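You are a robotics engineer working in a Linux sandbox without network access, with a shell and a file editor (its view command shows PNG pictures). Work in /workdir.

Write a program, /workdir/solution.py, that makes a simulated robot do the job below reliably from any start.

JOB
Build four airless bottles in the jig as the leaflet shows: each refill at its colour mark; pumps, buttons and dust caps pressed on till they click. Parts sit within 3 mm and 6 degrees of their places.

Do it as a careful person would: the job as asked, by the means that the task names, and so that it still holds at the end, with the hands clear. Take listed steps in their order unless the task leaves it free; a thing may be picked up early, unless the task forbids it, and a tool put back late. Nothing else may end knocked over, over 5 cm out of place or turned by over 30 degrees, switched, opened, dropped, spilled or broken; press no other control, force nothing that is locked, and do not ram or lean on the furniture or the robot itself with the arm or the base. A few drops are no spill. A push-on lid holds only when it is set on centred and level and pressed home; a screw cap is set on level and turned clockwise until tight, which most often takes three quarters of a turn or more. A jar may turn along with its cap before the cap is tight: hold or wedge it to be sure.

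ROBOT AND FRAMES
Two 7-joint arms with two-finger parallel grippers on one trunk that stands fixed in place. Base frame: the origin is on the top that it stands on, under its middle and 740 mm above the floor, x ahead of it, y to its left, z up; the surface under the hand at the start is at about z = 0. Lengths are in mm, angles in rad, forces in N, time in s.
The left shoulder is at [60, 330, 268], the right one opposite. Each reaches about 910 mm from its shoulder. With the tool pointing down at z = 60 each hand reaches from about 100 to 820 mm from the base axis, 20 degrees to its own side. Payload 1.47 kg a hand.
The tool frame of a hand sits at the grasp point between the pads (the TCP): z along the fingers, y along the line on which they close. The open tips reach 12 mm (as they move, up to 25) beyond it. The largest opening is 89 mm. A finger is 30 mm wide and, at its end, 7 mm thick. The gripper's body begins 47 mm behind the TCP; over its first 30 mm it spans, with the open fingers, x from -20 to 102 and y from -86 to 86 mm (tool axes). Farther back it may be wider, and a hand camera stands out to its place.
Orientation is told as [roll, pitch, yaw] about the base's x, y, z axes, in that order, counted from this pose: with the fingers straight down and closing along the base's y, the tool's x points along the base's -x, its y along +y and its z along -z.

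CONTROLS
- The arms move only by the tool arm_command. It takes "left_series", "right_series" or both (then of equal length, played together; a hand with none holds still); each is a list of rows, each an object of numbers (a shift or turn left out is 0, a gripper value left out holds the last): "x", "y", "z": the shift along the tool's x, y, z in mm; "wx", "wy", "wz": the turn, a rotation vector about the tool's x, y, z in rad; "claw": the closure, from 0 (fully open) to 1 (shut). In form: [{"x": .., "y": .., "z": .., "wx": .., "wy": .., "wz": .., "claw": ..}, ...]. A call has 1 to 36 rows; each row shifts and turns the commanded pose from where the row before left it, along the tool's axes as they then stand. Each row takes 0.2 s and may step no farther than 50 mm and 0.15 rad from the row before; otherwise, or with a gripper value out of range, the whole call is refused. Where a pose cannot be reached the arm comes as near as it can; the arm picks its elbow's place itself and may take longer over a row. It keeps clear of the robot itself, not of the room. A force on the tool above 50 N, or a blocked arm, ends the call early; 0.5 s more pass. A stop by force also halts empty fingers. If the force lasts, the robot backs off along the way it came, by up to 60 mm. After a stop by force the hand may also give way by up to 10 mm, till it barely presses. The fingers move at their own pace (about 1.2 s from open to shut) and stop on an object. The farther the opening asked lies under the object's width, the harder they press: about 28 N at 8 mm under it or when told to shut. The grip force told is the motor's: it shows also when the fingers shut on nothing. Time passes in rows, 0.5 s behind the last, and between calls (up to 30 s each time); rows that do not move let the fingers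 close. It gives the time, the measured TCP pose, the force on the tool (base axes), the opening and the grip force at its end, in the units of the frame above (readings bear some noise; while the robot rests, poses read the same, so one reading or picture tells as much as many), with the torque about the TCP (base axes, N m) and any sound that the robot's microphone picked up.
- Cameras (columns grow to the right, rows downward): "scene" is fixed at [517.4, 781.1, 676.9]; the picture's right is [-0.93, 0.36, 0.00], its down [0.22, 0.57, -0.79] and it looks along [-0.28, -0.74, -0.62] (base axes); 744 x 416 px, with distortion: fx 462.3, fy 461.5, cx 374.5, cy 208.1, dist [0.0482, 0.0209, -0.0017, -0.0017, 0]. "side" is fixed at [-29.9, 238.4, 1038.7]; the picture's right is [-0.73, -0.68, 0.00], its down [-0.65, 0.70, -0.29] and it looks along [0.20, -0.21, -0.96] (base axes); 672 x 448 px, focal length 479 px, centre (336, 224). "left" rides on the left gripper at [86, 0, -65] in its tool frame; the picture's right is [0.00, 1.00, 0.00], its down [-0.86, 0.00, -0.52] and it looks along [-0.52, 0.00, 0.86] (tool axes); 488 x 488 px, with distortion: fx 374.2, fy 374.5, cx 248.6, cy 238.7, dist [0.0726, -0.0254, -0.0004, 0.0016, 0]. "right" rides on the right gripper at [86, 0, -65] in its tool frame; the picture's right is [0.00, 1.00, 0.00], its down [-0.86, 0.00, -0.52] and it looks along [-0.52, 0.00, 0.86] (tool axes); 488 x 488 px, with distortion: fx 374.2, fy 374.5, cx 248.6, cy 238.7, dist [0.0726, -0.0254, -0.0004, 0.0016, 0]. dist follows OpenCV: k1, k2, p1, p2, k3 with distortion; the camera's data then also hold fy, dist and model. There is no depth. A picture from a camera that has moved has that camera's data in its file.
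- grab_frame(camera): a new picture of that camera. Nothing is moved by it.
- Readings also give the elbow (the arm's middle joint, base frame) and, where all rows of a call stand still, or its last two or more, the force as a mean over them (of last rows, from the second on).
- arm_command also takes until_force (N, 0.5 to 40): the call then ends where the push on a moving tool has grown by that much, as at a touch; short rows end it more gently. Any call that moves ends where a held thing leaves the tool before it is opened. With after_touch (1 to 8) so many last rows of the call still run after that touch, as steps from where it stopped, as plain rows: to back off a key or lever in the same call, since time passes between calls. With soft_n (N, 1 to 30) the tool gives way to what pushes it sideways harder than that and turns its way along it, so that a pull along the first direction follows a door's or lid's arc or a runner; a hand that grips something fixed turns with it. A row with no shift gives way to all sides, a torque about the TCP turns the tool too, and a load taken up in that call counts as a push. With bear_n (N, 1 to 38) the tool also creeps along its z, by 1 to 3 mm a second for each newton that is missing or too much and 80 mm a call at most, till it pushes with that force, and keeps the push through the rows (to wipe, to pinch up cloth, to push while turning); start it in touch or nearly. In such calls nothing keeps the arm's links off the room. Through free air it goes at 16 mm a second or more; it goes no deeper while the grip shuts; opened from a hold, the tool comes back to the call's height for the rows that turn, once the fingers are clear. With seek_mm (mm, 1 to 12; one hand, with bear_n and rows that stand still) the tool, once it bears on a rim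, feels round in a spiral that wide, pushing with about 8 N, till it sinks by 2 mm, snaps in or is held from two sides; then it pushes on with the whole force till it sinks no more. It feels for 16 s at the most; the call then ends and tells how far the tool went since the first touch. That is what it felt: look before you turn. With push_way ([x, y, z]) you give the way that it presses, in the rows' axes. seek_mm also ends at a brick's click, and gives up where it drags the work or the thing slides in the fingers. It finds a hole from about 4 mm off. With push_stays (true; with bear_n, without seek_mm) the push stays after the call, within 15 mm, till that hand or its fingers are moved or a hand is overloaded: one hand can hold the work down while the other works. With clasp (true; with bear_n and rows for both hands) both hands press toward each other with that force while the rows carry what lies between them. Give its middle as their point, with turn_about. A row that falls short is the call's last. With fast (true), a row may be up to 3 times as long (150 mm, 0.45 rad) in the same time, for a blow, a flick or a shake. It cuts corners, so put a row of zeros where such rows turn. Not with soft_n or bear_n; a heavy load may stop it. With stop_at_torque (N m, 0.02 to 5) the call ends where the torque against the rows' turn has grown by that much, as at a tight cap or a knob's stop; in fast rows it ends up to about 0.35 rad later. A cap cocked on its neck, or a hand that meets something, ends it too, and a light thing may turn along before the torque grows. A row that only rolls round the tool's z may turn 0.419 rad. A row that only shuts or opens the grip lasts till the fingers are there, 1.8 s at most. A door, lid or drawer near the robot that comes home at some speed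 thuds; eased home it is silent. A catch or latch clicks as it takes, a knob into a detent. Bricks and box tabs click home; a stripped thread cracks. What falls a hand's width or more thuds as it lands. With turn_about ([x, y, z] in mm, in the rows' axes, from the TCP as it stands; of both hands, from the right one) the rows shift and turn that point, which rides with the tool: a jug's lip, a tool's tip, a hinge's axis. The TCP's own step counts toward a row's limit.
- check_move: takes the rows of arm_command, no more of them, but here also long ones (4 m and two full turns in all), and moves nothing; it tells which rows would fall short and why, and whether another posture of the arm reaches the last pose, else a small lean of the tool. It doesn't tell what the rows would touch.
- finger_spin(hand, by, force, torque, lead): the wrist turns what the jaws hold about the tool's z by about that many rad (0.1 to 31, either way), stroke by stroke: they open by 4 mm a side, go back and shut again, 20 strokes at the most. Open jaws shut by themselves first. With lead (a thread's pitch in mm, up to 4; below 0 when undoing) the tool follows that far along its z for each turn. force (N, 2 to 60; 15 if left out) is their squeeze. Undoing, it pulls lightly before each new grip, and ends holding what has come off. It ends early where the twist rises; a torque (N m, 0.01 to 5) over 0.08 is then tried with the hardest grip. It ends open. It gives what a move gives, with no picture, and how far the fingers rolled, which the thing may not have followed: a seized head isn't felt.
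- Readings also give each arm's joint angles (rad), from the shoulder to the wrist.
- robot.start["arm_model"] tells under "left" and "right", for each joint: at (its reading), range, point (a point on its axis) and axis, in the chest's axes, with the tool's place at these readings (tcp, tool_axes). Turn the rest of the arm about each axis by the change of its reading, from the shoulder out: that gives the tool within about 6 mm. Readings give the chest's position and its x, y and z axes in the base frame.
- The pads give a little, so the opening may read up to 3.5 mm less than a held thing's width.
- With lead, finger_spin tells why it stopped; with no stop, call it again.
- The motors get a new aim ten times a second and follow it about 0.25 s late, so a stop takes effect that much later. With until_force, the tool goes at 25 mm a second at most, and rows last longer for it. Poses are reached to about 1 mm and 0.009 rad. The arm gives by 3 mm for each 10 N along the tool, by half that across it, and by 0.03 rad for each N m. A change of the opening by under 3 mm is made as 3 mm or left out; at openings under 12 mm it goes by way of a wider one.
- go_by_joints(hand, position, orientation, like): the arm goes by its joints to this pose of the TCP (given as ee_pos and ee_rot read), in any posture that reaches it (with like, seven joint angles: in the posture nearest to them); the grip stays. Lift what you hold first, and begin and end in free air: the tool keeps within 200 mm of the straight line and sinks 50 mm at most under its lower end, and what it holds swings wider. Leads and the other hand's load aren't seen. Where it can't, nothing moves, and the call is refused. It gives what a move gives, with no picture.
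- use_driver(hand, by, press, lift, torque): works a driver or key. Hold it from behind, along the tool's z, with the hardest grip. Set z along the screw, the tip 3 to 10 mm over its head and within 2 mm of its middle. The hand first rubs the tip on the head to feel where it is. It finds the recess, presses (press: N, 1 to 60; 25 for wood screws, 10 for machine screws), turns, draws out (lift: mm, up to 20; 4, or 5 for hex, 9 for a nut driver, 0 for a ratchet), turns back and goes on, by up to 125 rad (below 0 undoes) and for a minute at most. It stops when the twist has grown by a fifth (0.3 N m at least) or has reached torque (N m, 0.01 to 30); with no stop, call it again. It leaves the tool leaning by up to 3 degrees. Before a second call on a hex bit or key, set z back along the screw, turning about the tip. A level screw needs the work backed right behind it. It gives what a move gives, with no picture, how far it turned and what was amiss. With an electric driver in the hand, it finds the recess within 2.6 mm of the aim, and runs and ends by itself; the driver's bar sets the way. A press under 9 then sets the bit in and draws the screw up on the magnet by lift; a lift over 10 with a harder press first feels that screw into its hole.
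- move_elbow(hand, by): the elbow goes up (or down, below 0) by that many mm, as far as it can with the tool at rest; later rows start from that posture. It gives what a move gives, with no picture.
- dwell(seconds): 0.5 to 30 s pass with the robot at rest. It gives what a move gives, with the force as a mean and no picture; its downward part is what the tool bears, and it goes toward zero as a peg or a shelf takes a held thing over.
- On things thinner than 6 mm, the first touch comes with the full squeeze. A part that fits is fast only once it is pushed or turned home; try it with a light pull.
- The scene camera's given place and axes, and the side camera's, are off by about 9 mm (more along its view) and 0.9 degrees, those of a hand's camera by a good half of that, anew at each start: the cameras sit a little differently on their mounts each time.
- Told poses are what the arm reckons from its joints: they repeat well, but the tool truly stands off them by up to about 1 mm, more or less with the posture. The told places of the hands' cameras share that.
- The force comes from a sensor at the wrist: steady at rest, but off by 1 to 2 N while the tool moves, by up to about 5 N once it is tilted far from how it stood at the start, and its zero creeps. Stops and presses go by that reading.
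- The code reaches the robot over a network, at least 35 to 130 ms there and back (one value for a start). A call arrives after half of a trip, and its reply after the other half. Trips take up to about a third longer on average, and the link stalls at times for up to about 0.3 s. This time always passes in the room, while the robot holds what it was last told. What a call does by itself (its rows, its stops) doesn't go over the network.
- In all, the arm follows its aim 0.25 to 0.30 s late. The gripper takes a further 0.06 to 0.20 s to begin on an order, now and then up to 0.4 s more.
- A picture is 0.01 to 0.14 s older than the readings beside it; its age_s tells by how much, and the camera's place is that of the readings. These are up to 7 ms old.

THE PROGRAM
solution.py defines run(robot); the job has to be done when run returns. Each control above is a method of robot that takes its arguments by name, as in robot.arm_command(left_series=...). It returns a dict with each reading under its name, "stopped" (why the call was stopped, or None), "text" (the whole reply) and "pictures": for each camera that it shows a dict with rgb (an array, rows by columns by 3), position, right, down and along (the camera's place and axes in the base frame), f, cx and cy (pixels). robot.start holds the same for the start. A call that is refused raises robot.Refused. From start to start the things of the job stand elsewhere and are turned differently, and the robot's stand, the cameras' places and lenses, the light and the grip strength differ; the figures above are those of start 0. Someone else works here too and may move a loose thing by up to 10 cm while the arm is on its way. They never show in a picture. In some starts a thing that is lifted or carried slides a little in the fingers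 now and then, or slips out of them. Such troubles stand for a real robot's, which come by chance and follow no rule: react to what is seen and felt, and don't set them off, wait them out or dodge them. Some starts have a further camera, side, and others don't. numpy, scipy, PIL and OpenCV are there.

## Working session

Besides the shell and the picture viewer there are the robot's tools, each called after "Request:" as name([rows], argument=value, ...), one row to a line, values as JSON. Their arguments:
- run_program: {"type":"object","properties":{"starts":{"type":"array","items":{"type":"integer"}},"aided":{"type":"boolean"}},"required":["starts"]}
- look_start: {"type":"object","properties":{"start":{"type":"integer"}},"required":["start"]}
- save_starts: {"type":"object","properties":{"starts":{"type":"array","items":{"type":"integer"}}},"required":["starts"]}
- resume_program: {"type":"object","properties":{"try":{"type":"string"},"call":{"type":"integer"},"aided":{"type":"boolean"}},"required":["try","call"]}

Start 0 reads:
t: 0.0
left_ee_pos: [362.4, 148.3, 331.1]
left_ee_rot: [0.0, 0.0, 0.0]
left_ft_force: [0.0, 0.0, 0.0]
left_torque: [0.0, 0.0, 0.0]
left_grip_width: 88.9
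left_gripper_force: 0.1
left_joint angles: [0.778, -0.436, -0.187, 2.159, -0.08, 1.414, -2.522]
left_elbow: [12.2, 390.9, 555.0]
right_ee_pos: [353.9, -167.8, 343.9]
right_ee_rot: [-0.001, 0.0, -0.002]
right_ft_force: [0.0, 0.0, 0.0]
right_torque: [0.0, 0.0, 0.0]
right_grip_width: 88.9
right_gripper_force: 0.1
right_joint angles: [0.775, -0.494, -0.202, 2.162, -0.096, 1.466, -2.536]
right_elbow: [1.1, -403.1, 550.1]
chest position: [-0.0, -0.1, 267.9]
chest axes: [[1.0, 0.0, 0.0], [0.0, 1.0, 0.0], [0.0, 0.0, 1.0]]
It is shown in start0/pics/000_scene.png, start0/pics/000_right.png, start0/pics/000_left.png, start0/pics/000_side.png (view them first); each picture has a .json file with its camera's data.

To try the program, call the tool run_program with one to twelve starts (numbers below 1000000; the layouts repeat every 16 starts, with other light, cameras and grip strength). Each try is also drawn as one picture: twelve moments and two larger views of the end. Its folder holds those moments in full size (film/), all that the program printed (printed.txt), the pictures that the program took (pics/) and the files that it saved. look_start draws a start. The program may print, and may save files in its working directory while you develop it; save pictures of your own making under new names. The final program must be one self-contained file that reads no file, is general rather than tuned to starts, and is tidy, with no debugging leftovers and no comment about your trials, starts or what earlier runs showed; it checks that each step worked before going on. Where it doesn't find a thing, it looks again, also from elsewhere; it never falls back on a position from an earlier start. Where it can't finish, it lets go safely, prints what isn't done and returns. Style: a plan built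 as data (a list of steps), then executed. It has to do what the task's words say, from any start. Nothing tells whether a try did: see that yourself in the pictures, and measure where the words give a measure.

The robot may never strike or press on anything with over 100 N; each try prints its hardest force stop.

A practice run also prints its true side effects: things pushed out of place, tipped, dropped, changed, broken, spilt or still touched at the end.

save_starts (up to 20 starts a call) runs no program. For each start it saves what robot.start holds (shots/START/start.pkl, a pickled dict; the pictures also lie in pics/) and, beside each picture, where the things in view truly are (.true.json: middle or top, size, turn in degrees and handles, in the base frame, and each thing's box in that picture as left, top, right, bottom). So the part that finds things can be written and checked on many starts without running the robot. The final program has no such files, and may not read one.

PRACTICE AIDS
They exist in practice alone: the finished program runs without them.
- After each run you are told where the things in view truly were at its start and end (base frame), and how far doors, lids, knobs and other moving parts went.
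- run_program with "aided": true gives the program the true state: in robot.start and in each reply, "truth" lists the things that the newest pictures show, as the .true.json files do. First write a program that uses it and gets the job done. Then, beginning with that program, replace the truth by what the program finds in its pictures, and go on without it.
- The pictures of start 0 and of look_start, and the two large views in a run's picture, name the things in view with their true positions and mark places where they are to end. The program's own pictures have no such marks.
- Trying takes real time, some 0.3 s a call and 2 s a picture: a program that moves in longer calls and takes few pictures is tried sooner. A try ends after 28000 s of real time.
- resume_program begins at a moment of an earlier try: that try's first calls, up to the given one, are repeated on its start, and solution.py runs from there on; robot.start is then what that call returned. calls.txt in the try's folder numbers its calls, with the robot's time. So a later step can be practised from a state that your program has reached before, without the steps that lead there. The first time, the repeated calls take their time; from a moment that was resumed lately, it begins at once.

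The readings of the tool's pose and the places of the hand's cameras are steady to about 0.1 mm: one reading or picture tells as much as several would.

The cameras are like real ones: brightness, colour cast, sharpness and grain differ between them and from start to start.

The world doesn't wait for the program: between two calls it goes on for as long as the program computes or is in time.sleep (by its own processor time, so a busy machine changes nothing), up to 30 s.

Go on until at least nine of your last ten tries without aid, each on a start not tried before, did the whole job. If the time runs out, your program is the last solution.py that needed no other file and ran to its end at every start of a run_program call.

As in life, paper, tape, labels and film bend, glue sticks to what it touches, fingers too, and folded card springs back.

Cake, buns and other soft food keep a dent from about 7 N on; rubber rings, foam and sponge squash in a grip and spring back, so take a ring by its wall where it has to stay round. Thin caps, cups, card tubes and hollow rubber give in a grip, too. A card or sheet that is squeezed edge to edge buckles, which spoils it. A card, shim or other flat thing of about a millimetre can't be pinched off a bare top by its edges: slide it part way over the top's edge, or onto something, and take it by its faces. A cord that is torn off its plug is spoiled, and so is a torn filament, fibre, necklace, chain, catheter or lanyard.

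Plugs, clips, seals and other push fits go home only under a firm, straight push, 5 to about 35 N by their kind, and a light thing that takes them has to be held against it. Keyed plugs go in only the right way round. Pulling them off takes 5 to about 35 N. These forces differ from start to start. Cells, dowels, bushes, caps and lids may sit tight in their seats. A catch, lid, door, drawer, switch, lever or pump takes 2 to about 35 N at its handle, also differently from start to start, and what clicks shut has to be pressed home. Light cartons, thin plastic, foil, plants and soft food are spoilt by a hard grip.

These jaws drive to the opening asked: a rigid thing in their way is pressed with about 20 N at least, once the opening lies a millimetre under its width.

```bash
cd /workdir; ls -laR . | head -50; cat start0/pics/*.json; nproc; python3 -c "import cv2, scipy, numpy; print(cv2.__version__, scipy.__version__, numpy.__version__)"
```

```text
.:
total 16
drwxr-xr-x  4 agent agent 4096 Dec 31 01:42 .
drwxr-xr-x 22 root  root  4096 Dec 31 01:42 ..
drwxr-xr-x  2 agent agent 4096 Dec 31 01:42 pics
drwxr-xr-x  3 agent agent 4096 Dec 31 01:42 start0

./pics:
total 8
drwxr-xr-x 2 agent agent 4096 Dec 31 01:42 .
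drwxr-xr-x 4 agent agent 4096 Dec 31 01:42 ..

./start0:
total 12
drwxr-xr-x 3 agent agent 4096 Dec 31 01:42 .
drwxr-xr-x 4 agent agent 4096 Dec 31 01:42 ..
drwxr-xr-x 2 agent agent 4096 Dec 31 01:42 pics

./start0/pics:
total 1508
drwxr-xr-x 2 agent agent   4096 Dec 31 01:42 .
drwxr-xr-x 3 agent agent   4096 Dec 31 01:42 ..
-rw-r--r-- 1 agent agent    268 Jan  1  1970 000_left.json
-rw-r--r-- 1 agent agent 278573 Jan  1  1970 000_left.png
-rw-r--r-- 1 agent agent    268 Jan  1  1970 000_right.json
-rw-r--r-- 1 agent agent 291409 Jan  1  1970 000_right.png
-rw-r--r-- 1 agent agent    274 Jan  1  1970 000_scene.json
-rw-r--r-- 1 agent agent 490262 Jan  1  1970 000_scene.png
-rw-r--r-- 1 agent agent    197 Jan  1  1970 000_side.json
-rw-r--r-- 1 agent agent 447347 Jan  1  1970 000_side.png
{"position": [276.3, 148.0, 395.2], "right": [0.0005, 1.0, 0.001], "down": [0.8563, -0.001, 0.5166], "along": [0.5166, 0.0006, -0.8563], "f": 374.2, "cx": 248.6, "cy": 238.7, "fy": 374.5, "dist": [0.0726, -0.0254, -0.0004, 0.0016, 0], "model": "radial", "age_s": 0.09}{"position": [268.3, -167.8, 408.2], "right": [0.0012, 1.0, 0.0], "down": [0.8566, -0.0011, 0.516], "along": [0.516, -0.0006, -0.8566], "f": 374.2, "cx": 248.6, "cy": 238.7, "fy": 374.5, "dist": [0.0726, -0.0254, -0.0004, 0.0016, 0], "model": "radial", "age_s": 0.073}{"position": [517.4, 781.1, 676.9], "right": [-0.9333, 0.3591, 0.0], "down": [0.2212, 0.5748, -0.7878], "along": [-0.2829, -0.7353, -0.6159], "f": 462.3, "cx": 374.5, "cy": 208.1, "fy": 461.5, "dist": [0.0482, 0.0209, -0.0017, -0.0017, 0], "model": "radial", "age_s": 0.082}{"position": [-29.9, 238.4, 1038.7], "right": [-0.7339, -0.6793, 0.0], "down": [-0.6502, 0.7024, -0.2896], "along": [0.1967, -0.2125, -0.9572], "f": 479.0, "cx": 336.0, "cy": 224.0, "age_s": 0.073}2
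4.12.0 1.16.1 2.3.5
```

View /workdir/start0/pics/000_scene.png

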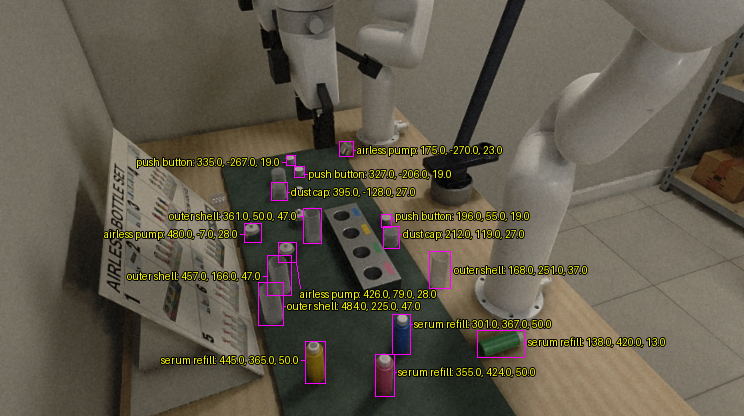

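View /workdir/start0/pics/000_right.png

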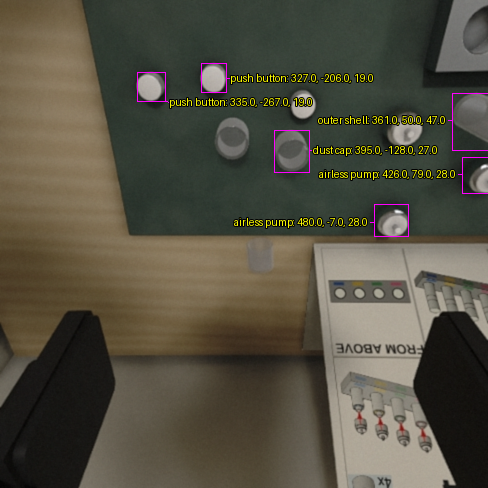

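View /workdir/start0/pics/000_left.png

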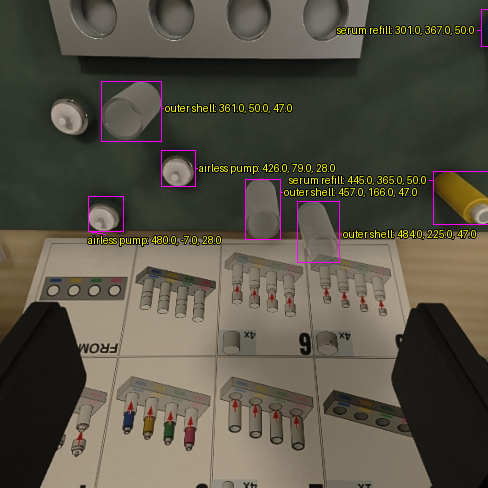

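View /workdir/start0/pics/000_side.png

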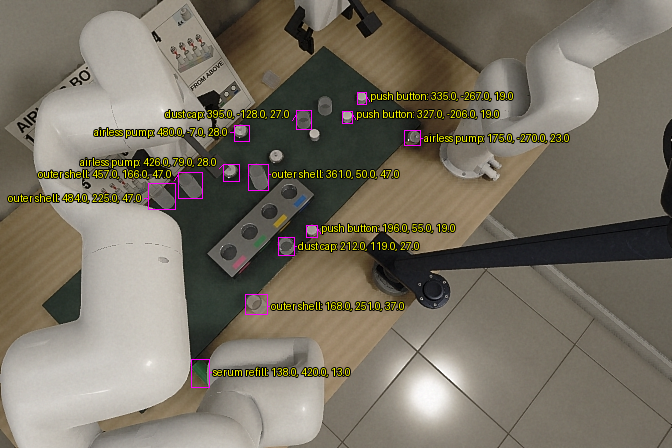

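Request:
save_starts(starts=[0,1,2,3,4,5,6,7,8,9,10,11,12,13,14,15])

```text
shots/0: start.pkl, pics/000_scene.true.json, pics/000_right.true.json, pics/000_left.true.json, pics/000_side.true.json
shots/1: start.pkl, pics/000_scene.true.json, pics/000_right.true.json, pics/000_left.true.json, pics/000_side.true.json
shots/2: start.pkl, pics/000_scene.true.json, pics/000_right.true.json, pics/000_left.true.json, pics/000_side.true.json
shots/3: start.pkl, pics/000_scene.true.json, pics/000_right.true.json, pics/000_left.true.json, pics/000_side.true.json
shots/4: start.pkl, pics/000_scene.true.json, pics/000_right.true.json, pics/000_left.true.json, pics/000_side.true.json
shots/5: start.pkl, pics/000_scene.true.json, pics/000_right.true.json, pics/000_left.true.json, pics/000_side.true.json
shots/6: start.pkl, pics/000_scene.true.json, pics/000_right.true.json, pics/000_left.true.json, pics/000_side.true.json
shots/7: start.pkl, pics/000_scene.true.json, pics/000_right.true.json, pics/000_left.true.json, pics/000_side.true.json
shots/8: start.pkl, pics/000_scene.true.json, pics/000_right.true.json, pics/000_left.true.json, pics/000_side.true.json
shots/9: start.pkl, pics/000_scene.true.json, pics/000_right.true.json, pics/000_left.true.json, pics/000_side.true.json
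shots/10: start.pkl, pics/000_scene.true.json, pics/000_right.true.json, pics/000_left.true.json, pics/000_side.true.json
shots/11: start.pkl, pics/000_scene.true.json, pics/000_right.true.json, pics/000_left.true.json, pics/000_side.true.json
shots/12: start.pkl, pics/000_scene.true.json, pics/000_right.true.json, pics/000_left.true.json, pics/000_side.true.json
shots/13: start.pkl, pics/000_scene.true.json, pics/000_right.true.json, pics/000_left.true.json, pics/000_side.true.json
shots/14: start.pkl, pics/000_scene.true.json, pics/000_right.true.json, pics/000_left.true.json, pics/000_side.true.json
shots/15: start.pkl, pics/000_scene.true.json, pics/000_right.true.json, pics/000_left.true.json, pics/000_side.true.json
```

```bash
cd /workdir; ls shots/0 shots/0/pics; cat shots/0/pics/000_scene.true.json; echo; python3 -c "
import pickle
d=pickle.load(open('shots/0/start.pkl','rb'))
for k,v in d.items():
    if k=='pictures':
        for c,p in v.items(): print(c,{a:(b.shape if hasattr(b,'shape') and a=='rgb' else b) for a,b in p.items()})
    else: print(k,v)
"
```

```text
shots/0:
pics
start.pkl

shots/0/pics:
000_left.json
000_left.png
000_left.true.json
000_right.json
000_right.png
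000_right.true.json
000_scene.json
000_scene.png
000_scene.true.json
000_side.json
000_side.png
000_side.true.json
{"time_s": 0.0, "things": [{"name": "outer shell", "centre": [168.0, 251.0, 37.0], "size": [32.0, 32.0, 74.0], "yaw": 32.0, "tilt": 0, "foot_top_z": [0.0, 74.0], "box": [429, 251, 450, 288]}, {"name": "serum refill", "centre": [355.0, 424.0, 50.0], "size": [26.0, 26.0, 80.0], "yaw": 123.0, "tilt": 0, "foot_top_z": [10.0, 90.0], "box": [375, 354, 394, 396]}, {"name": "outer shell", "centre": [484.0, 225.0, 47.0], "size": [32.0, 32.0, 74.0], "yaw": 118.0, "tilt": 0, "foot_top_z": [10.0, 84.0], "box": [258, 282, 283, 325]}, {"name": "serum refill", "centre": [138.0, 420.0, 13.0], "size": [26.0, 26.0, 80.0], "yaw": -91.0, "tilt": 90, "foot_top_z": [0.0, 26.0], "box": [477, 330, 524, 357]}, {"name": "outer shell", "centre": [457.0, 166.0, 47.0], "size": [32.0, 32.0, 74.0], "yaw": 2.0, "tilt": 0, "foot_top_z": [10.0, 84.0], "box": [267, 255, 291, 295]}, {"name": "serum refill", "centre": [445.0, 365.0, 50.0], "size": [26.0, 26.0, 80.0], "yaw": -105.0, "tilt": 0, "foot_top_z": [10.0, 90.0], "box": [305, 341, 325, 383]}, {"name": "outer shell", "centre": [361.0, 50.0, 47.0], "size": [32.0, 32.0, 74.0], "yaw": -78.0, "tilt": 0, "foot_top_z": [10.0, 84.0], "box": [303, 208, 321, 243]}, {"name": "serum refill", "centre": [301.0, 367.0, 50.0], "size": [26.0, 26.0, 80.0], "yaw": -80.0, "tilt": 0, "foot_top_z": [10.0, 90.0], "box": [392, 314, 410, 354]}, {"name": "airless pump", "centre": [175.0, -270.0, 23.0], "size": [32.0, 32.0, 36.0], "yaw": -171.0, "tilt": 26, "foot_top_z": [-1.0, 48.0], "box": [339, 141, 353, 156]}, {"name": "push button", "centre": [196.0, 55.0, 19.0], "size": [23.0, 23.0, 17.0], "yaw": -53.0, "tilt": 0, "foot_top_z": [10.0, 27.0], "box": [381, 214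, 391, 227]}, {"name": "dust cap", "centre": [212.0, 119.0, 27.0], "size": [32.0, 32.0, 33.0], "yaw": 22.0, "tilt": 0, "foot_top_z": [10.0, 43.0], "box": [383, 226, 399, 248]}, {"name": "airless pump", "centre": [480.0, -7.0, 28.0], "size": [32.0, 32.0, 36.0], "yaw": 165.0, "tilt": 0, "foot_top_z": [10.0, 46.0], "box": [244, 223, 261, 242]}, {"name": "push button", "centre": [327.0, -206.0, 19.0], "size": [23.0, 23.0, 17.0], "yaw": -148.0, "tilt": 0, "foot_top_z": [10.0, 27.0], "box": [294, 166, 304, 177]}, {"name": "dust cap", "centre": [395.0, -128.0, 27.0], "size": [32.0, 32.0, 33.0], "yaw": 180.0, "tilt": 0, "foot_top_z": [10.0, 43.0], "box": [271, 182, 287, 200]}, {"name": "airless pump", "centre": [426.0, 79.0, 28.0], "size": [32.0, 32.0, 36.0], "yaw": -158.0, "tilt": 0, "foot_top_z": [10.0, 46.0], "box": [278, 242, 296, 262]}, {"name": "push button", "centre": [335.0, -267.0, 19.0], "size": [23.0, 23.0, 17.0], "yaw": 165.0, "tilt": 0, "foot_top_z": [10.0, 27.0], "box": [286, 155, 295, 165]}]}
stopped None
text t: 0.0
left_ee_pos: [362.4, 148.3, 331.1]
left_ee_rot: [0.0, 0.0, 0.0]
left_ft_force: [0.0, 0.0, 0.0]
left_torque: [0.0, 0.0, 0.0]
left_grip_width: 88.9
left_gripper_force: 0.1
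left_joint angles: [0.778, -0.436, -0.187, 2.159, -0.08, 1.414, -2.522]
left_elbow: [12.2, 390.9, 555.0]
right_ee_pos: [353.9, -167.8, 343.9]
right_ee_rot: [-0.001, 0.0, -0.002]
right_ft_force: [0.0, 0.0, 0.0]
right_torque: [0.0, 0.0, 0.0]
right_grip_width: 88.9
right_gripper_force: 0.1
right_joint angles: [0.775, -0.494, -0.202, 2.162, -0.096, 1.466, -2.536]
right_elbow: [1.1, -403.1, 550.1]
chest position: [-0.0, -0.1, 267.9]
chest axes: [[1.0, 0.0, 0.0], [0.0, 1.0, 0.0], [0.0, 0.0, 1.0]]
t 0.0
left_ee_pos [362.4, 148.3, 331.1]
left_ee_rot [0.0, 0.0, 0.0]
left_ft_force [0.0, 0.0, 0.0]
left_torque [0.0, 0.0, 0.0]
left_grip_width 88.9
left_gripper_force 0.1
left_joint angles [0.778, -0.436, -0.187, 2.159, -0.08, 1.414, -2.522]
left_elbow [12.2, 390.9, 555.0]
right_ee_pos [353.9, -167.8, 343.9]
right_ee_rot [-0.001, 0.0, -0.002]
right_ft_force [0.0, 0.0, 0.0]
right_torque [0.0, 0.0, 0.0]
right_grip_width 88.9
right_gripper_force 0.1
right_joint angles [0.775, -0.494, -0.202, 2.162, -0.096, 1.466, -2.536]
right_elbow [1.1, -403.1, 550.1]
chest position [-0.0, -0.1, 267.9]
chest axes [[1.0, 0.0, 0.0], [0.0, 1.0, 0.0], [0.0, 0.0, 1.0]]
scene {'position': array([517.4, 781.1, 676.9]), 'right': array([-0.9333,  0.3591,  0.    ]), 'down': array([ 0.2212,  0.5748, -0.7878]), 'along': array([-0.2829, -0.7353, -0.6159]), 'f': 462.3, 'cx': 374.5, 'cy': 208.1, 'fy': 461.5, 'dist': array([ 0.0482,  0.0209, -0.0017, -0.0017,  0.    ]), 'model': 'radial', 'age_s': 0.082, 'rgb': (416, 744, 3)}
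right {'position': array([ 268.3, -167.8,  408.2]), 'right': array([0.0012, 1.    , 0.    ]), 'down': array([ 0.8566, -0.0011,  0.516 ]), 'along': array([ 5.160e-01, -6.000e-04, -8.566e-01]), 'f': 374.2, 'cx': 248.6, 'cy': 238.7, 'fy': 374.5, 'dist': array([ 0.0726, -0.0254, -0.0004,  0.0016,  0.    ]), 'model': 'radial', 'age_s': 0.073, 'rgb': (488, 488, 3)}
left {'position': array([276.3, 148. , 395.2]), 'right': array([5.e-04, 1.e+00, 1.e-03]), 'down': array([ 0.8563, -0.001 ,  0.5166]), 'along': array([ 5.166e-01,  6.000e-04, -8.563e-01]), 'f': 374.2, 'cx': 248.6, 'cy': 238.7, 'fy': 374.5, 'dist': array([ 0.0726, -0.0254, -0.0004,  0.0016,  0.    ]), 'model': 'radial', 'age_s': 0.09, 'rgb': (488, 488, 3)}
side {'position': array([ -29.9,  238.4, 1038.7]), 'right': array([-0.7339, -0.6793,  0.    ]), 'down': array([-0.6502,  0.7024, -0.2896]), 'along': array([ 0.1967, -0.2125, -0.9572]), 'f': 479.0, 'cx': 336.0, 'cy': 224.0, 'age_s': 0.073, 'rgb': (448, 672, 3)}
arm_model {'left': {'at': [0.77824, -0.43703, -0.18745, 2.15845, -0.07994, 1.41407, -2.52148], 'range': [[-3.05433, 3.05433], [-2.02458, 2.05949], [-3.05433, 3.05433], [-0.05236, 3.15905], [-3.05433, 3.05433], [-1.65806, 3.10669], [-3.05433, 3.05433]], 'point': [[60.0, 330.0, 0.0], [60.0, 330.0, 0.0], [-28.3, 417.1, 265.5], [11.8, 391.2, 287.3], [300.5, 192.5, 310.1], [300.5, 192.5, 310.1], [362.3, 148.3, 213.1]], 'axis': [[0.0, 0.0, -1.0], [0.702, 0.7122, 0.0], [0.3014, -0.2971, -0.906], [0.5695, 0.8182, -0.0789], [-0.8035, 0.5744, 0.1563], [0.5815, 0.8135, 0.0], [0.0001, -0.0001, 1.0]], 'slides': [False, False, False, False, False, False, False], 'tcp': [362.3, 148.3, 63.3], 'tool_axes': [[-1.0, 0.0004, 0.0001], [0.0004, 1.0, 0.0001], [-0.0001, 0.0001, -1.0]]}, 'right': {'at': [0.77405, -0.49358, -0.20333, 2.16281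, -0.09669, 1.46538, -2.53579], 'range': [[-3.05433, 3.05433], [-2.02458, 2.05949], [-3.05433, 3.05433], [-0.05236, 3.15905], [-3.05433, 3.05433], [-1.65806, 3.10669], [-3.05433, 3.05433]], 'point': [[60.0, -330.0, 0.0], [60.0, -330.0, 0.0], [-39.3, -427.0, 258.1], [0.5, -403.0, 282.4], [291.7, -210.8, 322.7], [291.7, -210.8, 322.7], [354.1, -167.7, 225.6]], 'axis': [[0.0, 0.0, 1.0], [-0.6991, 0.7151, 0.0], [-0.3388, -0.3312, 0.8807], [-0.5576, 0.8246, 0.0956], [0.8179, 0.5654, -0.1064], [-0.5686, 0.8226, -0.0003], [-0.0008, -0.001, -1.0]], 'slides': [False, False, False, False, False, False, False], 'tcp': [354.0, -167.8, 75.8], 'tool_axes': [[-1.0, 0.001, 0.0008], [0.001, 1.0, -0.001], [-0.0008, -0.001, -1.0]]}}
```

```bash
cd /workdir; mkdir -p work; cat > work/truthsum.py <<'E'
import json,glob,sys
for s in range(16):
    T={}
    for f in glob.glob(f'shots/{s}/pics/*.true.json'):
        for t in json.load(open(f))['things']:
            T[(t['name'],tuple(t['centre']))]=t
    print('start',s,len(T))
    for k in sorted(T):
        t=T[k]; print('  ',t['name'],t['centre'],t['size'],t['yaw'],t['tilt'],t['foot_top_z'], {a:b for a,b in t.items() if a not in('name','centre','size','yaw','tilt','foot_top_z','box')})
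E
python3 work/truthsum.py
```

```text
start 0 16
   airless pump [175.0, -270.0, 23.0] [32.0, 32.0, 36.0] -171.0 26 [-1.0, 48.0] {}
   airless pump [426.0, 79.0, 28.0] [32.0, 32.0, 36.0] -158.0 0 [10.0, 46.0] {}
   airless pump [480.0, -7.0, 28.0] [32.0, 32.0, 36.0] 165.0 0 [10.0, 46.0] {}
   dust cap [212.0, 119.0, 27.0] [32.0, 32.0, 33.0] 22.0 0 [10.0, 43.0] {}
   dust cap [395.0, -128.0, 27.0] [32.0, 32.0, 33.0] 180.0 0 [10.0, 43.0] {}
   outer shell [168.0, 251.0, 37.0] [32.0, 32.0, 74.0] 32.0 0 [0.0, 74.0] {}
   outer shell [361.0, 50.0, 47.0] [32.0, 32.0, 74.0] -78.0 0 [10.0, 84.0] {}
   outer shell [457.0, 166.0, 47.0] [32.0, 32.0, 74.0] 2.0 0 [10.0, 84.0] {}
   outer shell [484.0, 225.0, 47.0] [32.0, 32.0, 74.0] 118.0 0 [10.0, 84.0] {}
   push button [196.0, 55.0, 19.0] [23.0, 23.0, 17.0] -53.0 0 [10.0, 27.0] {}
   push button [327.0, -206.0, 19.0] [23.0, 23.0, 17.0] -148.0 0 [10.0, 27.0] {}
   push button [335.0, -267.0, 19.0] [23.0, 23.0, 17.0] 165.0 0 [10.0, 27.0] {}
   serum refill [138.0, 420.0, 13.0] [26.0, 26.0, 80.0] -91.0 90 [0.0, 26.0] {}
   serum refill [301.0, 367.0, 50.0] [26.0, 26.0, 80.0] -80.0 0 [10.0, 90.0] {}
   serum refill [355.0, 424.0, 50.0] [26.0, 26.0, 80.0] 123.0 0 [10.0, 90.0] {}
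   serum refill [445.0, 365.0, 50.0] [26.0, 26.0, 80.0] -105.0 0 [10.0, 90.0] {}
start 1 16
   airless pump [206.0, -39.0, 28.0] [32.0, 32.0, 36.0] -164.0 0 [10.0, 46.0] {}
   airless pump [391.0, 58.0, 28.0] [32.0, 32.0, 36.0] 77.0 0 [10.0, 46.0] {}
   airless pump [428.0, -129.0, 28.0] [32.0, 32.0, 36.0] 79.0 0 [10.0, 46.0] {}
   dust cap [196.0, -473.0, 27.0] [32.0, 32.0, 33.0] -114.0 0 [10.0, 43.0] {}
   dust cap [492.0, -472.0, 27.0] [32.0, 32.0, 33.0] 173.0 0 [10.0, 43.0] {}
   outer shell [164.0, 224.0, 37.0] [32.0, 32.0, 74.0] 137.0 0 [0.0, 74.0] {}
   outer shell [370.0, -178.0, 47.0] [32.0, 32.0, 74.0] -26.0 0 [10.0, 84.0] {}
   outer shell [390.0, -81.0, 47.0] [32.0, 32.0, 74.0] -91.0 0 [10.0, 84.0] {}
   outer shell [414.0, 142.0, 47.0] [32.0, 32.0, 74.0] -18.0 0 [10.0, 84.0] {}
   push button [207.0, -269.0, 19.0] [23.0, 23.0, 17.0] 104.0 0 [10.0, 27.0] {}
   push button [371.0, -473.0, 19.0] [23.0, 23.0, 17.0] -151.0 0 [10.0, 27.0] {}
   push button [495.0, -340.0, 19.0] [23.0, 23.0, 17.0] 60.0 0 [10.0, 27.0] {}
   serum refill [238.0, 230.0, 50.0] [26.0, 26.0, 80.0] 159.0 0 [10.0, 90.0] {}
   serum refill [330.0, 241.0, 50.0] [26.0, 26.0, 80.0] -96.0 0 [10.0, 90.0] {}
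   serum refill [382.0, 229.0, 50.0] [26.0, 26.0, 80.0] 14.0 0 [10.0, 90.0] {}
   serum refill [431.0, 203.0, 50.0] [26.0, 26.0, 80.0] -144.0 0 [10.0, 90.0] {}
start 2 16
   airless pump [172.0, -52.0, 23.0] [32.0, 32.0, 36.0] 6.0 23 [-1.0, 46.0] {}
   airless pump [452.0, -127.0, 28.0] [32.0, 32.0, 36.0] 174.0 0 [10.0, 46.0] {}
   airless pump [485.0, 14.0, 28.0] [32.0, 32.0, 36.0] 99.0 0 [10.0, 46.0] {}
   dust cap [189.0, -294.0, 27.0] [32.0, 32.0, 33.0] -23.0 0 [10.0, 43.0] {}
   dust cap [433.0, -396.0, 27.0] [32.0, 32.0, 33.0] 114.0 0 [10.0, 43.0] {}
   outer shell [255.0, 382.0, 47.0] [32.0, 32.0, 74.0] -180.0 0 [10.0, 84.0] {}
   outer shell [324.0, 220.0, 47.0] [32.0, 32.0, 74.0] -90.0 0 [10.0, 84.0] {}
   outer shell [372.0, 16.0, 47.0] [32.0, 32.0, 74.0] -116.0 0 [10.0, 84.0] {}
   outer shell [444.0, 154.0, 47.0] [32.0, 32.0, 74.0] 52.0 0 [10.0, 84.0] {}
   push button [207.0, -378.0, 19.0] [23.0, 23.0, 17.0] -105.0 0 [10.0, 27.0] {}
   push button [324.0, -331.0, 19.0] [23.0, 23.0, 17.0] -99.0 0 [10.0, 27.0] {}
   push button [375.0, -206.0, 19.0] [23.0, 23.0, 17.0] -147.0 0 [10.0, 27.0] {}
   serum refill [163.0, 263.0, 40.0] [26.0, 26.0, 80.0] 154.0 0 [0.0, 80.0] {}
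   serum refill [317.0, 344.0, 50.0] [26.0, 26.0, 80.0] -81.0 0 [10.0, 90.0] {}
   serum refill [346.0, 282.0, 50.0] [26.0, 26.0, 80.0] 162.0 0 [10.0, 90.0] {}
   serum refill [434.0, 299.0, 50.0] [26.0, 26.0, 80.0] 149.0 0 [10.0, 90.0] {}
start 3 16
   airless pump [167.0, 104.0, 22.0] [32.0, 32.0, 36.0] 139.0 19 [-2.0, 46.0] {}
   airless pump [394.0, 14.0, 28.0] [32.0, 32.0, 36.0] -105.0 0 [10.0, 46.0] {}
   airless pump [482.0, 9.0, 28.0] [32.0, 32.0, 36.0] -127.0 0 [10.0, 46.0] {}
   dust cap [251.0, -272.0, 27.0] [32.0, 32.0, 33.0] -115.0 0 [10.0, 43.0] {}
   dust cap [406.0, -264.0, 27.0] [32.0, 32.0, 33.0] 81.0 0 [10.0, 43.0] {}
   outer shell [158.0, 268.0, 37.0] [32.0, 32.0, 74.0] -130.0 0 [0.0, 74.0] {}
   outer shell [378.0, 186.0, 47.0] [32.0, 32.0, 74.0] 174.0 0 [10.0, 84.0] {}
   outer shell [385.0, 270.0, 47.0] [32.0, 32.0, 74.0] 45.0 0 [10.0, 84.0] {}
   outer shell [447.0, 127.0, 47.0] [32.0, 32.0, 74.0] 80.0 0 [10.0, 84.0] {}
   push button [205.0, 25.0, 19.0] [23.0, 23.0, 17.0] -67.0 0 [10.0, 27.0] {}
   push button [345.0, -205.0, 19.0] [23.0, 23.0, 17.0] -4.0 0 [10.0, 27.0] {}
   push button [349.0, -130.0, 19.0] [23.0, 23.0, 17.0] -159.0 0 [10.0, 27.0] {}
   serum refill [175.0, 407.0, 40.0] [26.0, 26.0, 80.0] -157.0 0 [0.0, 80.0] {}
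   serum refill [343.0, 392.0, 50.0] [26.0, 26.0, 80.0] 13.0 0 [10.0, 90.0] {}
   serum refill [405.0, 374.0, 50.0] [26.0, 26.0, 80.0] 26.0 0 [10.0, 90.0] {}
   serum refill [490.0, 371.0, 50.0] [26.0, 26.0, 80.0] -73.0 0 [10.0, 90.0] {}
start 4 16
   airless pump [207.0, -228.0, 28.0] [32.0, 32.0, 36.0] 22.0 0 [10.0, 46.0] {}
   airless pump [380.0, 164.0, 28.0] [32.0, 32.0, 36.0] 7.0 0 [10.0, 46.0] {}
   airless pump [453.0, 175.0, 28.0] [32.0, 32.0, 36.0] -157.0 0 [10.0, 46.0] {}
   dust cap [217.0, -299.0, 27.0] [32.0, 32.0, 33.0] 116.0 0 [10.0, 43.0] {}
   dust cap [364.0, -228.0, 27.0] [32.0, 32.0, 33.0] 28.0 0 [10.0, 43.0] {}
   outer shell [207.0, 111.0, 47.0] [32.0, 32.0, 74.0] 131.0 0 [10.0, 84.0] {}
   outer shell [271.0, 306.0, 47.0] [32.0, 32.0, 74.0] 168.0 0 [10.0, 84.0] {}
   outer shell [385.0, 272.0, 47.0] [32.0, 32.0, 74.0] 118.0 0 [10.0, 84.0] {}
   outer shell [431.0, 97.0, 47.0] [32.0, 32.0, 74.0] -60.0 0 [10.0, 84.0] {}
   push button [208.0, -61.0, 19.0] [23.0, 23.0, 17.0] -55.0 0 [10.0, 27.0] {}
   push button [284.0, -115.0, 19.0] [23.0, 23.0, 17.0] -33.0 0 [10.0, 27.0] {}
   push button [363.0, -282.0, 19.0] [23.0, 23.0, 17.0] -179.0 0 [10.0, 27.0] {}
   serum refill [229.0, 441.0, 50.0] [26.0, 26.0, 80.0] -34.0 0 [10.0, 90.0] {}
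   serum refill [343.0, 393.0, 50.0] [26.0, 26.0, 80.0] 44.0 0 [10.0, 90.0] {}
   serum refill [406.0, 364.0, 50.0] [26.0, 26.0, 80.0] -146.0 0 [10.0, 90.0] {}
   serum refill [497.0, 395.0, 50.0] [26.0, 26.0, 80.0] 38.0 0 [10.0, 90.0] {}
start 5 16
   airless pump [170.0, -203.0, 18.0] [32.0, 32.0, 36.0] -72.0 0 [0.0, 36.0] {}
   airless pump [282.0, -63.0, 28.0] [32.0, 32.0, 36.0] 33.0 0 [10.0, 46.0] {}
   airless pump [355.0, 200.0, 28.0] [32.0, 32.0, 36.0] 95.0 0 [10.0, 46.0] {}
   dust cap [164.0, -127.0, 17.0] [32.0, 32.0, 33.0] -90.0 90 [-6.0, 39.0] {}
   dust cap [375.0, -153.0, 27.0] [32.0, 32.0, 33.0] -165.0 0 [10.0, 43.0] {}
   outer shell [204.0, 471.0, 47.0] [32.0, 32.0, 74.0] -65.0 0 [10.0, 84.0] {}
   outer shell [402.0, 107.0, 47.0] [32.0, 32.0, 74.0] -91.0 0 [10.0, 84.0] {}
   outer shell [445.0, 26.0, 47.0] [32.0, 32.0, 74.0] 171.0 0 [10.0, 84.0] {}
   outer shell [460.0, 118.0, 47.0] [32.0, 32.0, 74.0] -112.0 0 [10.0, 84.0] {}
   push button [190.0, -52.0, 19.0] [23.0, 23.0, 17.0] 60.0 0 [10.0, 27.0] {}
   push button [369.0, -200.0, 19.0] [23.0, 23.0, 17.0] -178.0 0 [10.0, 27.0] {}
   push button [442.0, -154.0, 19.0] [23.0, 23.0, 17.0] 37.0 0 [10.0, 27.0] {}
   serum refill [235.0, 363.0, 50.0] [26.0, 26.0, 80.0] 87.0 0 [10.0, 90.0] {}
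   serum refill [316.0, 406.0, 50.0] [26.0, 26.0, 80.0] -169.0 0 [10.0, 90.0] {}
   serum refill [404.0, 360.0, 50.0] [26.0, 26.0, 80.0] -79.0 0 [10.0, 90.0] {}
   serum refill [556.0, 358.0, 13.0] [26.0, 26.0, 80.0] -92.0 90 [-3.0, 29.0] {}
start 6 16
   airless pump [203.0, -273.0, 28.0] [32.0, 32.0, 36.0] 140.0 0 [10.0, 46.0] {}
   airless pump [377.0, -109.0, 28.0] [32.0, 32.0, 36.0] -106.0 0 [10.0, 46.0] {}
   airless pump [457.0, -78.0, 28.0] [32.0, 32.0, 36.0] -131.0 0 [10.0, 46.0] {}
   dust cap [170.0, -425.0, 17.0] [32.0, 32.0, 33.0] -77.0 0 [0.0, 33.0] {}
   dust cap [421.0, -495.0, 27.0] [32.0, 32.0, 33.0] 148.0 0 [10.0, 43.0] {}
   outer shell [221.0, 242.0, 47.0] [32.0, 32.0, 74.0] -43.0 0 [10.0, 84.0] {}
   outer shell [360.0, 58.0, 47.0] [32.0, 32.0, 74.0] -156.0 0 [10.0, 84.0] {}
   outer shell [396.0, -43.0, 47.0] [32.0, 32.0, 74.0] 171.0 0 [10.0, 84.0] {}
   outer shell [442.0, 35.0, 47.0] [32.0, 32.0, 74.0] 26.0 0 [10.0, 84.0] {}
   push button [202.0, -162.0, 19.0] [23.0, 23.0, 17.0] -39.0 0 [10.0, 27.0] {}
   push button [299.0, -401.0, 19.0] [23.0, 23.0, 17.0] -76.0 0 [10.0, 27.0] {}
   push button [481.0, -489.0, 19.0] [23.0, 23.0, 17.0] -22.0 0 [10.0, 27.0] {}
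   serum refill [237.0, 193.0, 50.0] [26.0, 26.0, 80.0] 93.0 0 [10.0, 90.0] {}
   serum refill [312.0, 182.0, 50.0] [26.0, 26.0, 80.0] -68.0 0 [10.0, 90.0] {}
   serum refill [463.0, 234.0, 50.0] [26.0, 26.0, 80.0] 64.0 0 [10.0, 90.0] {}
   serum refill [571.0, 165.0, 13.0] [26.0, 26.0, 80.0] -92.0 90 [-4.0, 29.0] {}
start 7 16
   airless pump [175.0, 23.0, 24.0] [32.0, 32.0, 36.0] 71.0 28 [-2.0, 49.0] {}
   airless pump [433.0, -73.0, 28.0] [32.0, 32.0, 36.0] 36.0 0 [10.0, 46.0] {}
   airless pump [469.0, 85.0, 28.0] [32.0, 32.0, 36.0] 104.0 0 [10.0, 46.0] {}
   dust cap [211.0, -370.0, 27.0] [32.0, 32.0, 33.0] -86.0 0 [10.0, 43.0] {}
   dust cap [488.0, -365.0, 27.0] [32.0, 32.0, 33.0] 70.0 0 [10.0, 43.0] {}
   outer shell [166.0, 124.0, 37.0] [32.0, 32.0, 74.0] 12.0 0 [0.0, 74.0] {}
   outer shell [302.0, 180.0, 47.0] [32.0, 32.0, 74.0] -80.0 0 [10.0, 84.0] {}
   outer shell [413.0, 237.0, 47.0] [32.0, 32.0, 74.0] -81.0 0 [10.0, 84.0] {}
   outer shell [458.0, -3.0, 47.0] [32.0, 32.0, 74.0] -66.0 0 [10.0, 84.0] {}
   push button [220.0, -311.0, 19.0] [23.0, 23.0, 17.0] 69.0 0 [10.0, 27.0] {}
   push button [358.0, -395.0, 19.0] [23.0, 23.0, 17.0] -104.0 0 [10.0, 27.0] {}
   push button [428.0, -261.0, 19.0] [23.0, 23.0, 17.0] -157.0 0 [10.0, 27.0] {}
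   serum refill [204.0, 282.0, 50.0] [26.0, 26.0, 80.0] 123.0 0 [10.0, 90.0] {}
   serum refill [340.0, 287.0, 50.0] [26.0, 26.0, 80.0] -49.0 0 [10.0, 90.0] {}
   serum refill [395.0, 326.0, 50.0] [26.0, 26.0, 80.0] 83.0 0 [10.0, 90.0] {}
   serum refill [447.0, 316.0, 50.0] [26.0, 26.0, 80.0] 12.0 0 [10.0, 90.0] {}
start 8 16
   airless pump [121.0, 156.0, 23.0] [32.0, 32.0, 36.0] 15.0 21 [-1.0, 47.0] {}
   airless pump [353.0, -18.0, 28.0] [32.0, 32.0, 36.0] 5.0 0 [10.0, 46.0] {}
   airless pump [414.0, -13.0, 28.0] [32.0, 32.0, 36.0] 140.0 0 [10.0, 46.0] {}
   dust cap [105.0, -49.0, 16.0] [32.0, 32.0, 33.0] -90.0 90 [0.0, 32.0] {}
   dust cap [320.0, -162.0, 27.0] [32.0, 32.0, 33.0] -3.0 0 [10.0, 43.0] {}
   outer shell [219.0, 421.0, 47.0] [32.0, 32.0, 74.0] -16.0 0 [10.0, 84.0] {}
   outer shell [222.0, 285.0, 47.0] [32.0, 32.0, 74.0] -132.0 0 [10.0, 84.0] {}
   outer shell [310.0, 219.0, 47.0] [32.0, 32.0, 74.0] -72.0 0 [10.0, 84.0] {}
   outer shell [378.0, 182.0, 47.0] [32.0, 32.0, 74.0] -137.0 0 [10.0, 84.0] {}
   push button [149.0, 92.0, 19.0] [23.0, 23.0, 17.0] -99.0 0 [10.0, 27.0] {}
   push button [277.0, -325.0, 19.0] [23.0, 23.0, 17.0] 162.0 0 [10.0, 27.0] {}
   push button [294.0, -252.0, 19.0] [23.0, 23.0, 17.0] -104.0 0 [10.0, 27.0] {}
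   serum refill [164.0, 376.0, 50.0] [26.0, 26.0, 80.0] -50.0 0 [10.0, 90.0] {}
   serum refill [274.0, 345.0, 50.0] [26.0, 26.0, 80.0] -90.0 0 [10.0, 90.0] {}
   serum refill [318.0, 348.0, 50.0] [26.0, 26.0, 80.0] 36.0 0 [10.0, 90.0] {}
   serum refill [424.0, 339.0, 50.0] [26.0, 26.0, 80.0] 100.0 0 [10.0, 90.0] {}
start 9 16
   airless pump [166.0, 107.0, 18.0] [32.0, 32.0, 36.0] 120.0 0 [0.0, 36.0] {}
   airless pump [335.0, -94.0, 28.0] [32.0, 32.0, 36.0] -67.0 0 [10.0, 46.0] {}
   airless pump [476.0, 159.0, 28.0] [32.0, 32.0, 36.0] 18.0 0 [10.0, 46.0] {}
   dust cap [169.0, 50.0, 21.0] [32.0, 32.0, 33.0] -107.0 20 [-2.0, 44.0] {}
   dust cap [357.0, -231.0, 27.0] [32.0, 32.0, 33.0] 8.0 0 [10.0, 43.0] {}
   outer shell [132.0, 232.0, 16.0] [32.0, 32.0, 74.0] -169.0 90 [0.0, 32.0] {}
   outer shell [373.0, 150.0, 47.0] [32.0, 32.0, 74.0] 28.0 0 [10.0, 84.0] {}
   outer shell [382.0, 89.0, 47.0] [32.0, 32.0, 74.0] 130.0 0 [10.0, 84.0] {}
   outer shell [387.0, 301.0, 47.0] [32.0, 32.0, 74.0] -144.0 0 [10.0, 84.0] {}
   push button [261.0, -262.0, 19.0] [23.0, 23.0, 17.0] -77.0 0 [10.0, 27.0] {}
   push button [279.0, -178.0, 19.0] [23.0, 23.0, 17.0] -127.0 0 [10.0, 27.0] {}
   push button [408.0, -228.0, 19.0] [23.0, 23.0, 17.0] 26.0 0 [10.0, 27.0] {}
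   serum refill [256.0, 443.0, 50.0] [26.0, 26.0, 80.0] 107.0 0 [10.0, 90.0] {}
   serum refill [327.0, 431.0, 50.0] [26.0, 26.0, 80.0] -93.0 0 [10.0, 90.0] {}
   serum refill [421.0, 439.0, 50.0] [26.0, 26.0, 80.0] 89.0 0 [10.0, 90.0] {}
   serum refill [452.0, 365.0, 50.0] [26.0, 26.0, 80.0] -112.0 0 [10.0, 90.0] {}
start 10 16
   airless pump [173.0, -119.0, 23.0] [32.0, 32.0, 36.0] 0.0 24 [0.0, 46.0] {}
   airless pump [463.0, -86.0, 28.0] [32.0, 32.0, 36.0] -90.0 0 [10.0, 46.0] {}
   airless pump [484.0, -31.0, 28.0] [32.0, 32.0, 36.0] -174.0 0 [10.0, 46.0] {}
   dust cap [205.0, -228.0, 27.0] [32.0, 32.0, 33.0] -21.0 0 [10.0, 43.0] {}
   dust cap [452.0, -323.0, 27.0] [32.0, 32.0, 33.0] 146.0 0 [10.0, 43.0] {}
   outer shell [206.0, -45.0, 47.0] [32.0, 32.0, 74.0] 180.0 0 [10.0, 84.0] {}
   outer shell [290.0, 227.0, 47.0] [32.0, 32.0, 74.0] -29.0 0 [10.0, 84.0] {}
   outer shell [293.0, 176.0, 47.0] [32.0, 32.0, 74.0] 180.0 0 [10.0, 84.0] {}
   outer shell [374.0, 35.0, 47.0] [32.0, 32.0, 74.0] -31.0 0 [10.0, 84.0] {}
   push button [176.0, -366.0, 13.0] [23.0, 23.0, 17.0] 101.0 30 [-1.0, 27.0] {}
   push button [294.0, -240.0, 19.0] [23.0, 23.0, 17.0] -168.0 0 [10.0, 27.0] {}
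   push button [299.0, -380.0, 19.0] [23.0, 23.0, 17.0] -25.0 0 [10.0, 27.0] {}
   serum refill [275.0, 333.0, 50.0] [26.0, 26.0, 80.0] 54.0 0 [10.0, 90.0] {}
   serum refill [356.0, 318.0, 50.0] [26.0, 26.0, 80.0] -120.0 0 [10.0, 90.0] {}
   serum refill [430.0, 312.0, 50.0] [26.0, 26.0, 80.0] 48.0 0 [10.0, 90.0] {}
   serum refill [479.0, 316.0, 50.0] [26.0, 26.0, 80.0] -40.0 0 [10.0, 90.0] {}
start 11 16
   airless pump [170.0, -26.0, 23.0] [32.0, 32.0, 36.0] -129.0 21 [-2.0, 48.0] {}
   airless pump [373.0, 48.0, 28.0] [32.0, 32.0, 36.0] -14.0 0 [10.0, 46.0] {}
   airless pump [394.0, -130.0, 28.0] [32.0, 32.0, 36.0] 167.0 0 [10.0, 46.0] {}
   dust cap [162.0, -284.0, 16.0] [32.0, 32.0, 33.0] -90.0 90 [-5.0, 38.0] {}
   dust cap [382.0, -401.0, 27.0] [32.0, 32.0, 33.0] 27.0 0 [10.0, 43.0] {}
   outer shell [168.0, 197.0, 37.0] [32.0, 32.0, 74.0] 120.0 0 [0.0, 74.0] {}
   outer shell [378.0, -19.0, 47.0] [32.0, 32.0, 74.0] 130.0 0 [10.0, 84.0] {}
   outer shell [385.0, 126.0, 47.0] [32.0, 32.0, 74.0] 170.0 0 [10.0, 84.0] {}
   outer shell [460.0, 112.0, 47.0] [32.0, 32.0, 74.0] 14.0 0 [10.0, 84.0] {}
   push button [190.0, -125.0, 19.0] [23.0, 23.0, 17.0] 84.0 0 [10.0, 27.0] {}
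   push button [457.0, -233.0, 19.0] [23.0, 23.0, 17.0] -120.0 0 [10.0, 27.0] {}
   push button [492.0, 65.0, 19.0] [23.0, 23.0, 17.0] -42.0 0 [10.0, 27.0] {}
   serum refill [212.0, 271.0, 50.0] [26.0, 26.0, 80.0] 28.0 0 [10.0, 90.0] {}
   serum refill [357.0, 306.0, 50.0] [26.0, 26.0, 80.0] -94.0 0 [10.0, 90.0] {}
   serum refill [412.0, 277.0, 50.0] [26.0, 26.0, 80.0] 115.0 0 [10.0, 90.0] {}
   serum refill [500.0, 339.0, 50.0] [26.0, 26.0, 80.0] -95.0 0 [10.0, 90.0] {}
start 12 16
   airless pump [234.0, -342.0, 28.0] [32.0, 32.0, 36.0] 15.0 0 [10.0, 46.0] {}
   airless pump [272.0, -147.0, 28.0] [32.0, 32.0, 36.0] 80.0 0 [10.0, 46.0] {}
   airless pump [381.0, -60.0, 28.0] [32.0, 32.0, 36.0] 176.0 0 [10.0, 46.0] {}
   dust cap [204.0, -102.0, 27.0] [32.0, 32.0, 33.0] -26.0 0 [10.0, 43.0] {}
   dust cap [419.0, -406.0, 27.0] [32.0, 32.0, 33.0] 129.0 0 [10.0, 43.0] {}
   outer shell [162.0, 210.0, 37.0] [32.0, 32.0, 74.0] -174.0 0 [0.0, 74.0] {}
   outer shell [373.0, 152.0, 47.0] [32.0, 32.0, 74.0] -106.0 0 [10.0, 84.0] {}
   outer shell [393.0, -113.0, 47.0] [32.0, 32.0, 74.0] 133.0 0 [10.0, 84.0] {}
   outer shell [476.0, -4.0, 47.0] [32.0, 32.0, 74.0] 104.0 0 [10.0, 84.0] {}
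   push button [220.0, -245.0, 19.0] [23.0, 23.0, 17.0] 119.0 0 [10.0, 27.0] {}
   push button [315.0, -318.0, 19.0] [23.0, 23.0, 17.0] 15.0 0 [10.0, 27.0] {}
   push button [434.0, -312.0, 19.0] [23.0, 23.0, 17.0] -60.0 0 [10.0, 27.0] {}
   serum refill [171.0, 340.0, 40.0] [26.0, 26.0, 80.0] 58.0 0 [0.0, 80.0] {}
   serum refill [304.0, 332.0, 50.0] [26.0, 26.0, 80.0] -46.0 0 [10.0, 90.0] {}
   serum refill [371.0, 327.0, 50.0] [26.0, 26.0, 80.0] 44.0 0 [10.0, 90.0] {}
   serum refill [456.0, 295.0, 50.0] [26.0, 26.0, 80.0] -90.0 0 [10.0, 90.0] {}
start 13 16
   airless pump [207.0, -46.0, 28.0] [32.0, 32.0, 36.0] -52.0 0 [10.0, 46.0] {}
   airless pump [341.0, 61.0, 28.0] [32.0, 32.0, 36.0] -89.0 0 [10.0, 46.0] {}
   airless pump [428.0, 272.0, 28.0] [32.0, 32.0, 36.0] 171.0 0 [10.0, 46.0] {}
   dust cap [118.0, -173.0, 17.0] [32.0, 32.0, 33.0] 149.0 0 [0.0, 33.0] {}
   dust cap [230.0, -232.0, 27.0] [32.0, 32.0, 33.0] 170.0 0 [10.0, 43.0] {}
   outer shell [159.0, 212.0, 47.0] [32.0, 32.0, 74.0] -34.0 0 [10.0, 84.0] {}
   outer shell [239.0, 348.0, 47.0] [32.0, 32.0, 74.0] -22.0 0 [10.0, 84.0] {}
   outer shell [309.0, 239.0, 47.0] [32.0, 32.0, 74.0] 55.0 0 [10.0, 84.0] {}
   outer shell [344.0, 116.0, 47.0] [32.0, 32.0, 74.0] 35.0 0 [10.0, 84.0] {}
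   push button [113.0, 53.0, 9.0] [23.0, 23.0, 17.0] 116.0 0 [0.0, 17.0] {}
   push button [411.0, -73.0, 19.0] [23.0, 23.0, 17.0] -95.0 0 [10.0, 27.0] {}
   push button [415.0, -224.0, 19.0] [23.0, 23.0, 17.0] 161.0 0 [10.0, 27.0] {}
   serum refill [97.0, 413.0, 13.0] [26.0, 26.0, 80.0] 93.0 90 [-5.0, 31.0] {}
   serum refill [265.0, 419.0, 50.0] [26.0, 26.0, 80.0] -87.0 0 [10.0, 90.0] {}
   serum refill [360.0, 448.0, 50.0] [26.0, 26.0, 80.0] 28.0 0 [10.0, 90.0] {}
   serum refill [440.0, 449.0, 50.0] [26.0, 26.0, 80.0] 79.0 0 [10.0, 90.0] {}
start 14 16
   airless pump [225.0, -285.0, 28.0] [32.0, 32.0, 36.0] -18.0 0 [10.0, 46.0] {}
   airless pump [279.0, -50.0, 28.0] [32.0, 32.0, 36.0] 36.0 0 [10.0, 46.0] {}
   airless pump [468.0, 39.0, 28.0] [32.0, 32.0, 36.0] -5.0 0 [10.0, 46.0] {}
   dust cap [208.0, -53.0, 27.0] [32.0, 32.0, 33.0] 114.0 0 [10.0, 43.0] {}
   dust cap [353.0, -310.0, 27.0] [32.0, 32.0, 33.0] 24.0 0 [10.0, 43.0] {}
   outer shell [233.0, 305.0, 47.0] [32.0, 32.0, 74.0] -162.0 0 [10.0, 84.0] {}
   outer shell [398.0, 270.0, 47.0] [32.0, 32.0, 74.0] 127.0 0 [10.0, 84.0] {}
   outer shell [463.0, 266.0, 47.0] [32.0, 32.0, 74.0] 67.0 0 [10.0, 84.0] {}
   outer shell [480.0, 138.0, 47.0] [32.0, 32.0, 74.0] 126.0 0 [10.0, 84.0] {}
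   push button [197.0, 61.0, 19.0] [23.0, 23.0, 17.0] 139.0 0 [10.0, 27.0] {}
   push button [408.0, -307.0, 19.0] [23.0, 23.0, 17.0] -127.0 0 [10.0, 27.0] {}
   push button [496.0, -223.0, 19.0] [23.0, 23.0, 17.0] -172.0 0 [10.0, 27.0] {}
   serum refill [189.0, 382.0, 50.0] [26.0, 26.0, 80.0] -61.0 0 [10.0, 90.0] {}
   serum refill [324.0, 395.0, 50.0] [26.0, 26.0, 80.0] -90.0 0 [10.0, 90.0] {}
   serum refill [344.0, 443.0, 50.0] [26.0, 26.0, 80.0] -2.0 0 [10.0, 90.0] {}
   serum refill [455.0, 371.0, 50.0] [26.0, 26.0, 80.0] -179.0 0 [10.0, 90.0] {}
start 15 16
   airless pump [150.0, -10.0, 28.0] [32.0, 32.0, 36.0] -53.0 0 [10.0, 46.0] {}
   airless pump [405.0, -209.0, 28.0] [32.0, 32.0, 36.0] 133.0 0 [10.0, 46.0] {}
   airless pump [436.0, -129.0, 28.0] [32.0, 32.0, 36.0] -21.0 0 [10.0, 46.0] {}
   dust cap [161.0, -81.0, 27.0] [32.0, 32.0, 33.0] 110.0 0 [10.0, 43.0] {}
   dust cap [264.0, -387.0, 27.0] [32.0, 32.0, 33.0] -160.0 0 [10.0, 43.0] {}
   outer shell [108.0, 50.0, 37.0] [32.0, 32.0, 74.0] 159.0 0 [0.0, 74.0] {}
   outer shell [244.0, 144.0, 47.0] [32.0, 32.0, 74.0] 8.0 0 [10.0, 84.0] {}
   outer shell [321.0, -104.0, 47.0] [32.0, 32.0, 74.0] -59.0 0 [10.0, 84.0] {}
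   outer shell [385.0, 35.0, 47.0] [32.0, 32.0, 74.0] 156.0 0 [10.0, 84.0] {}
   push button [160.0, -277.0, 19.0] [23.0, 23.0, 17.0] 42.0 0 [10.0, 27.0] {}
   push button [352.0, -343.0, 19.0] [23.0, 23.0, 17.0] 12.0 0 [10.0, 27.0] {}
   push button [355.0, -450.0, 19.0] [23.0, 23.0, 17.0] 107.0 0 [10.0, 27.0] {}
   serum refill [211.0, 292.0, 50.0] [26.0, 26.0, 80.0] -83.0 0 [10.0, 90.0] {}
   serum refill [274.0, 245.0, 50.0] [26.0, 26.0, 80.0] -90.0 0 [10.0, 90.0] {}
   serum refill [320.0, 275.0, 50.0] [26.0, 26.0, 80.0] 153.0 0 [10.0, 90.0] {}
   serum refill [456.0, 290.0, 50.0] [26.0, 26.0, 80.0] 103.0 0 [10.0, 90.0] {}
```

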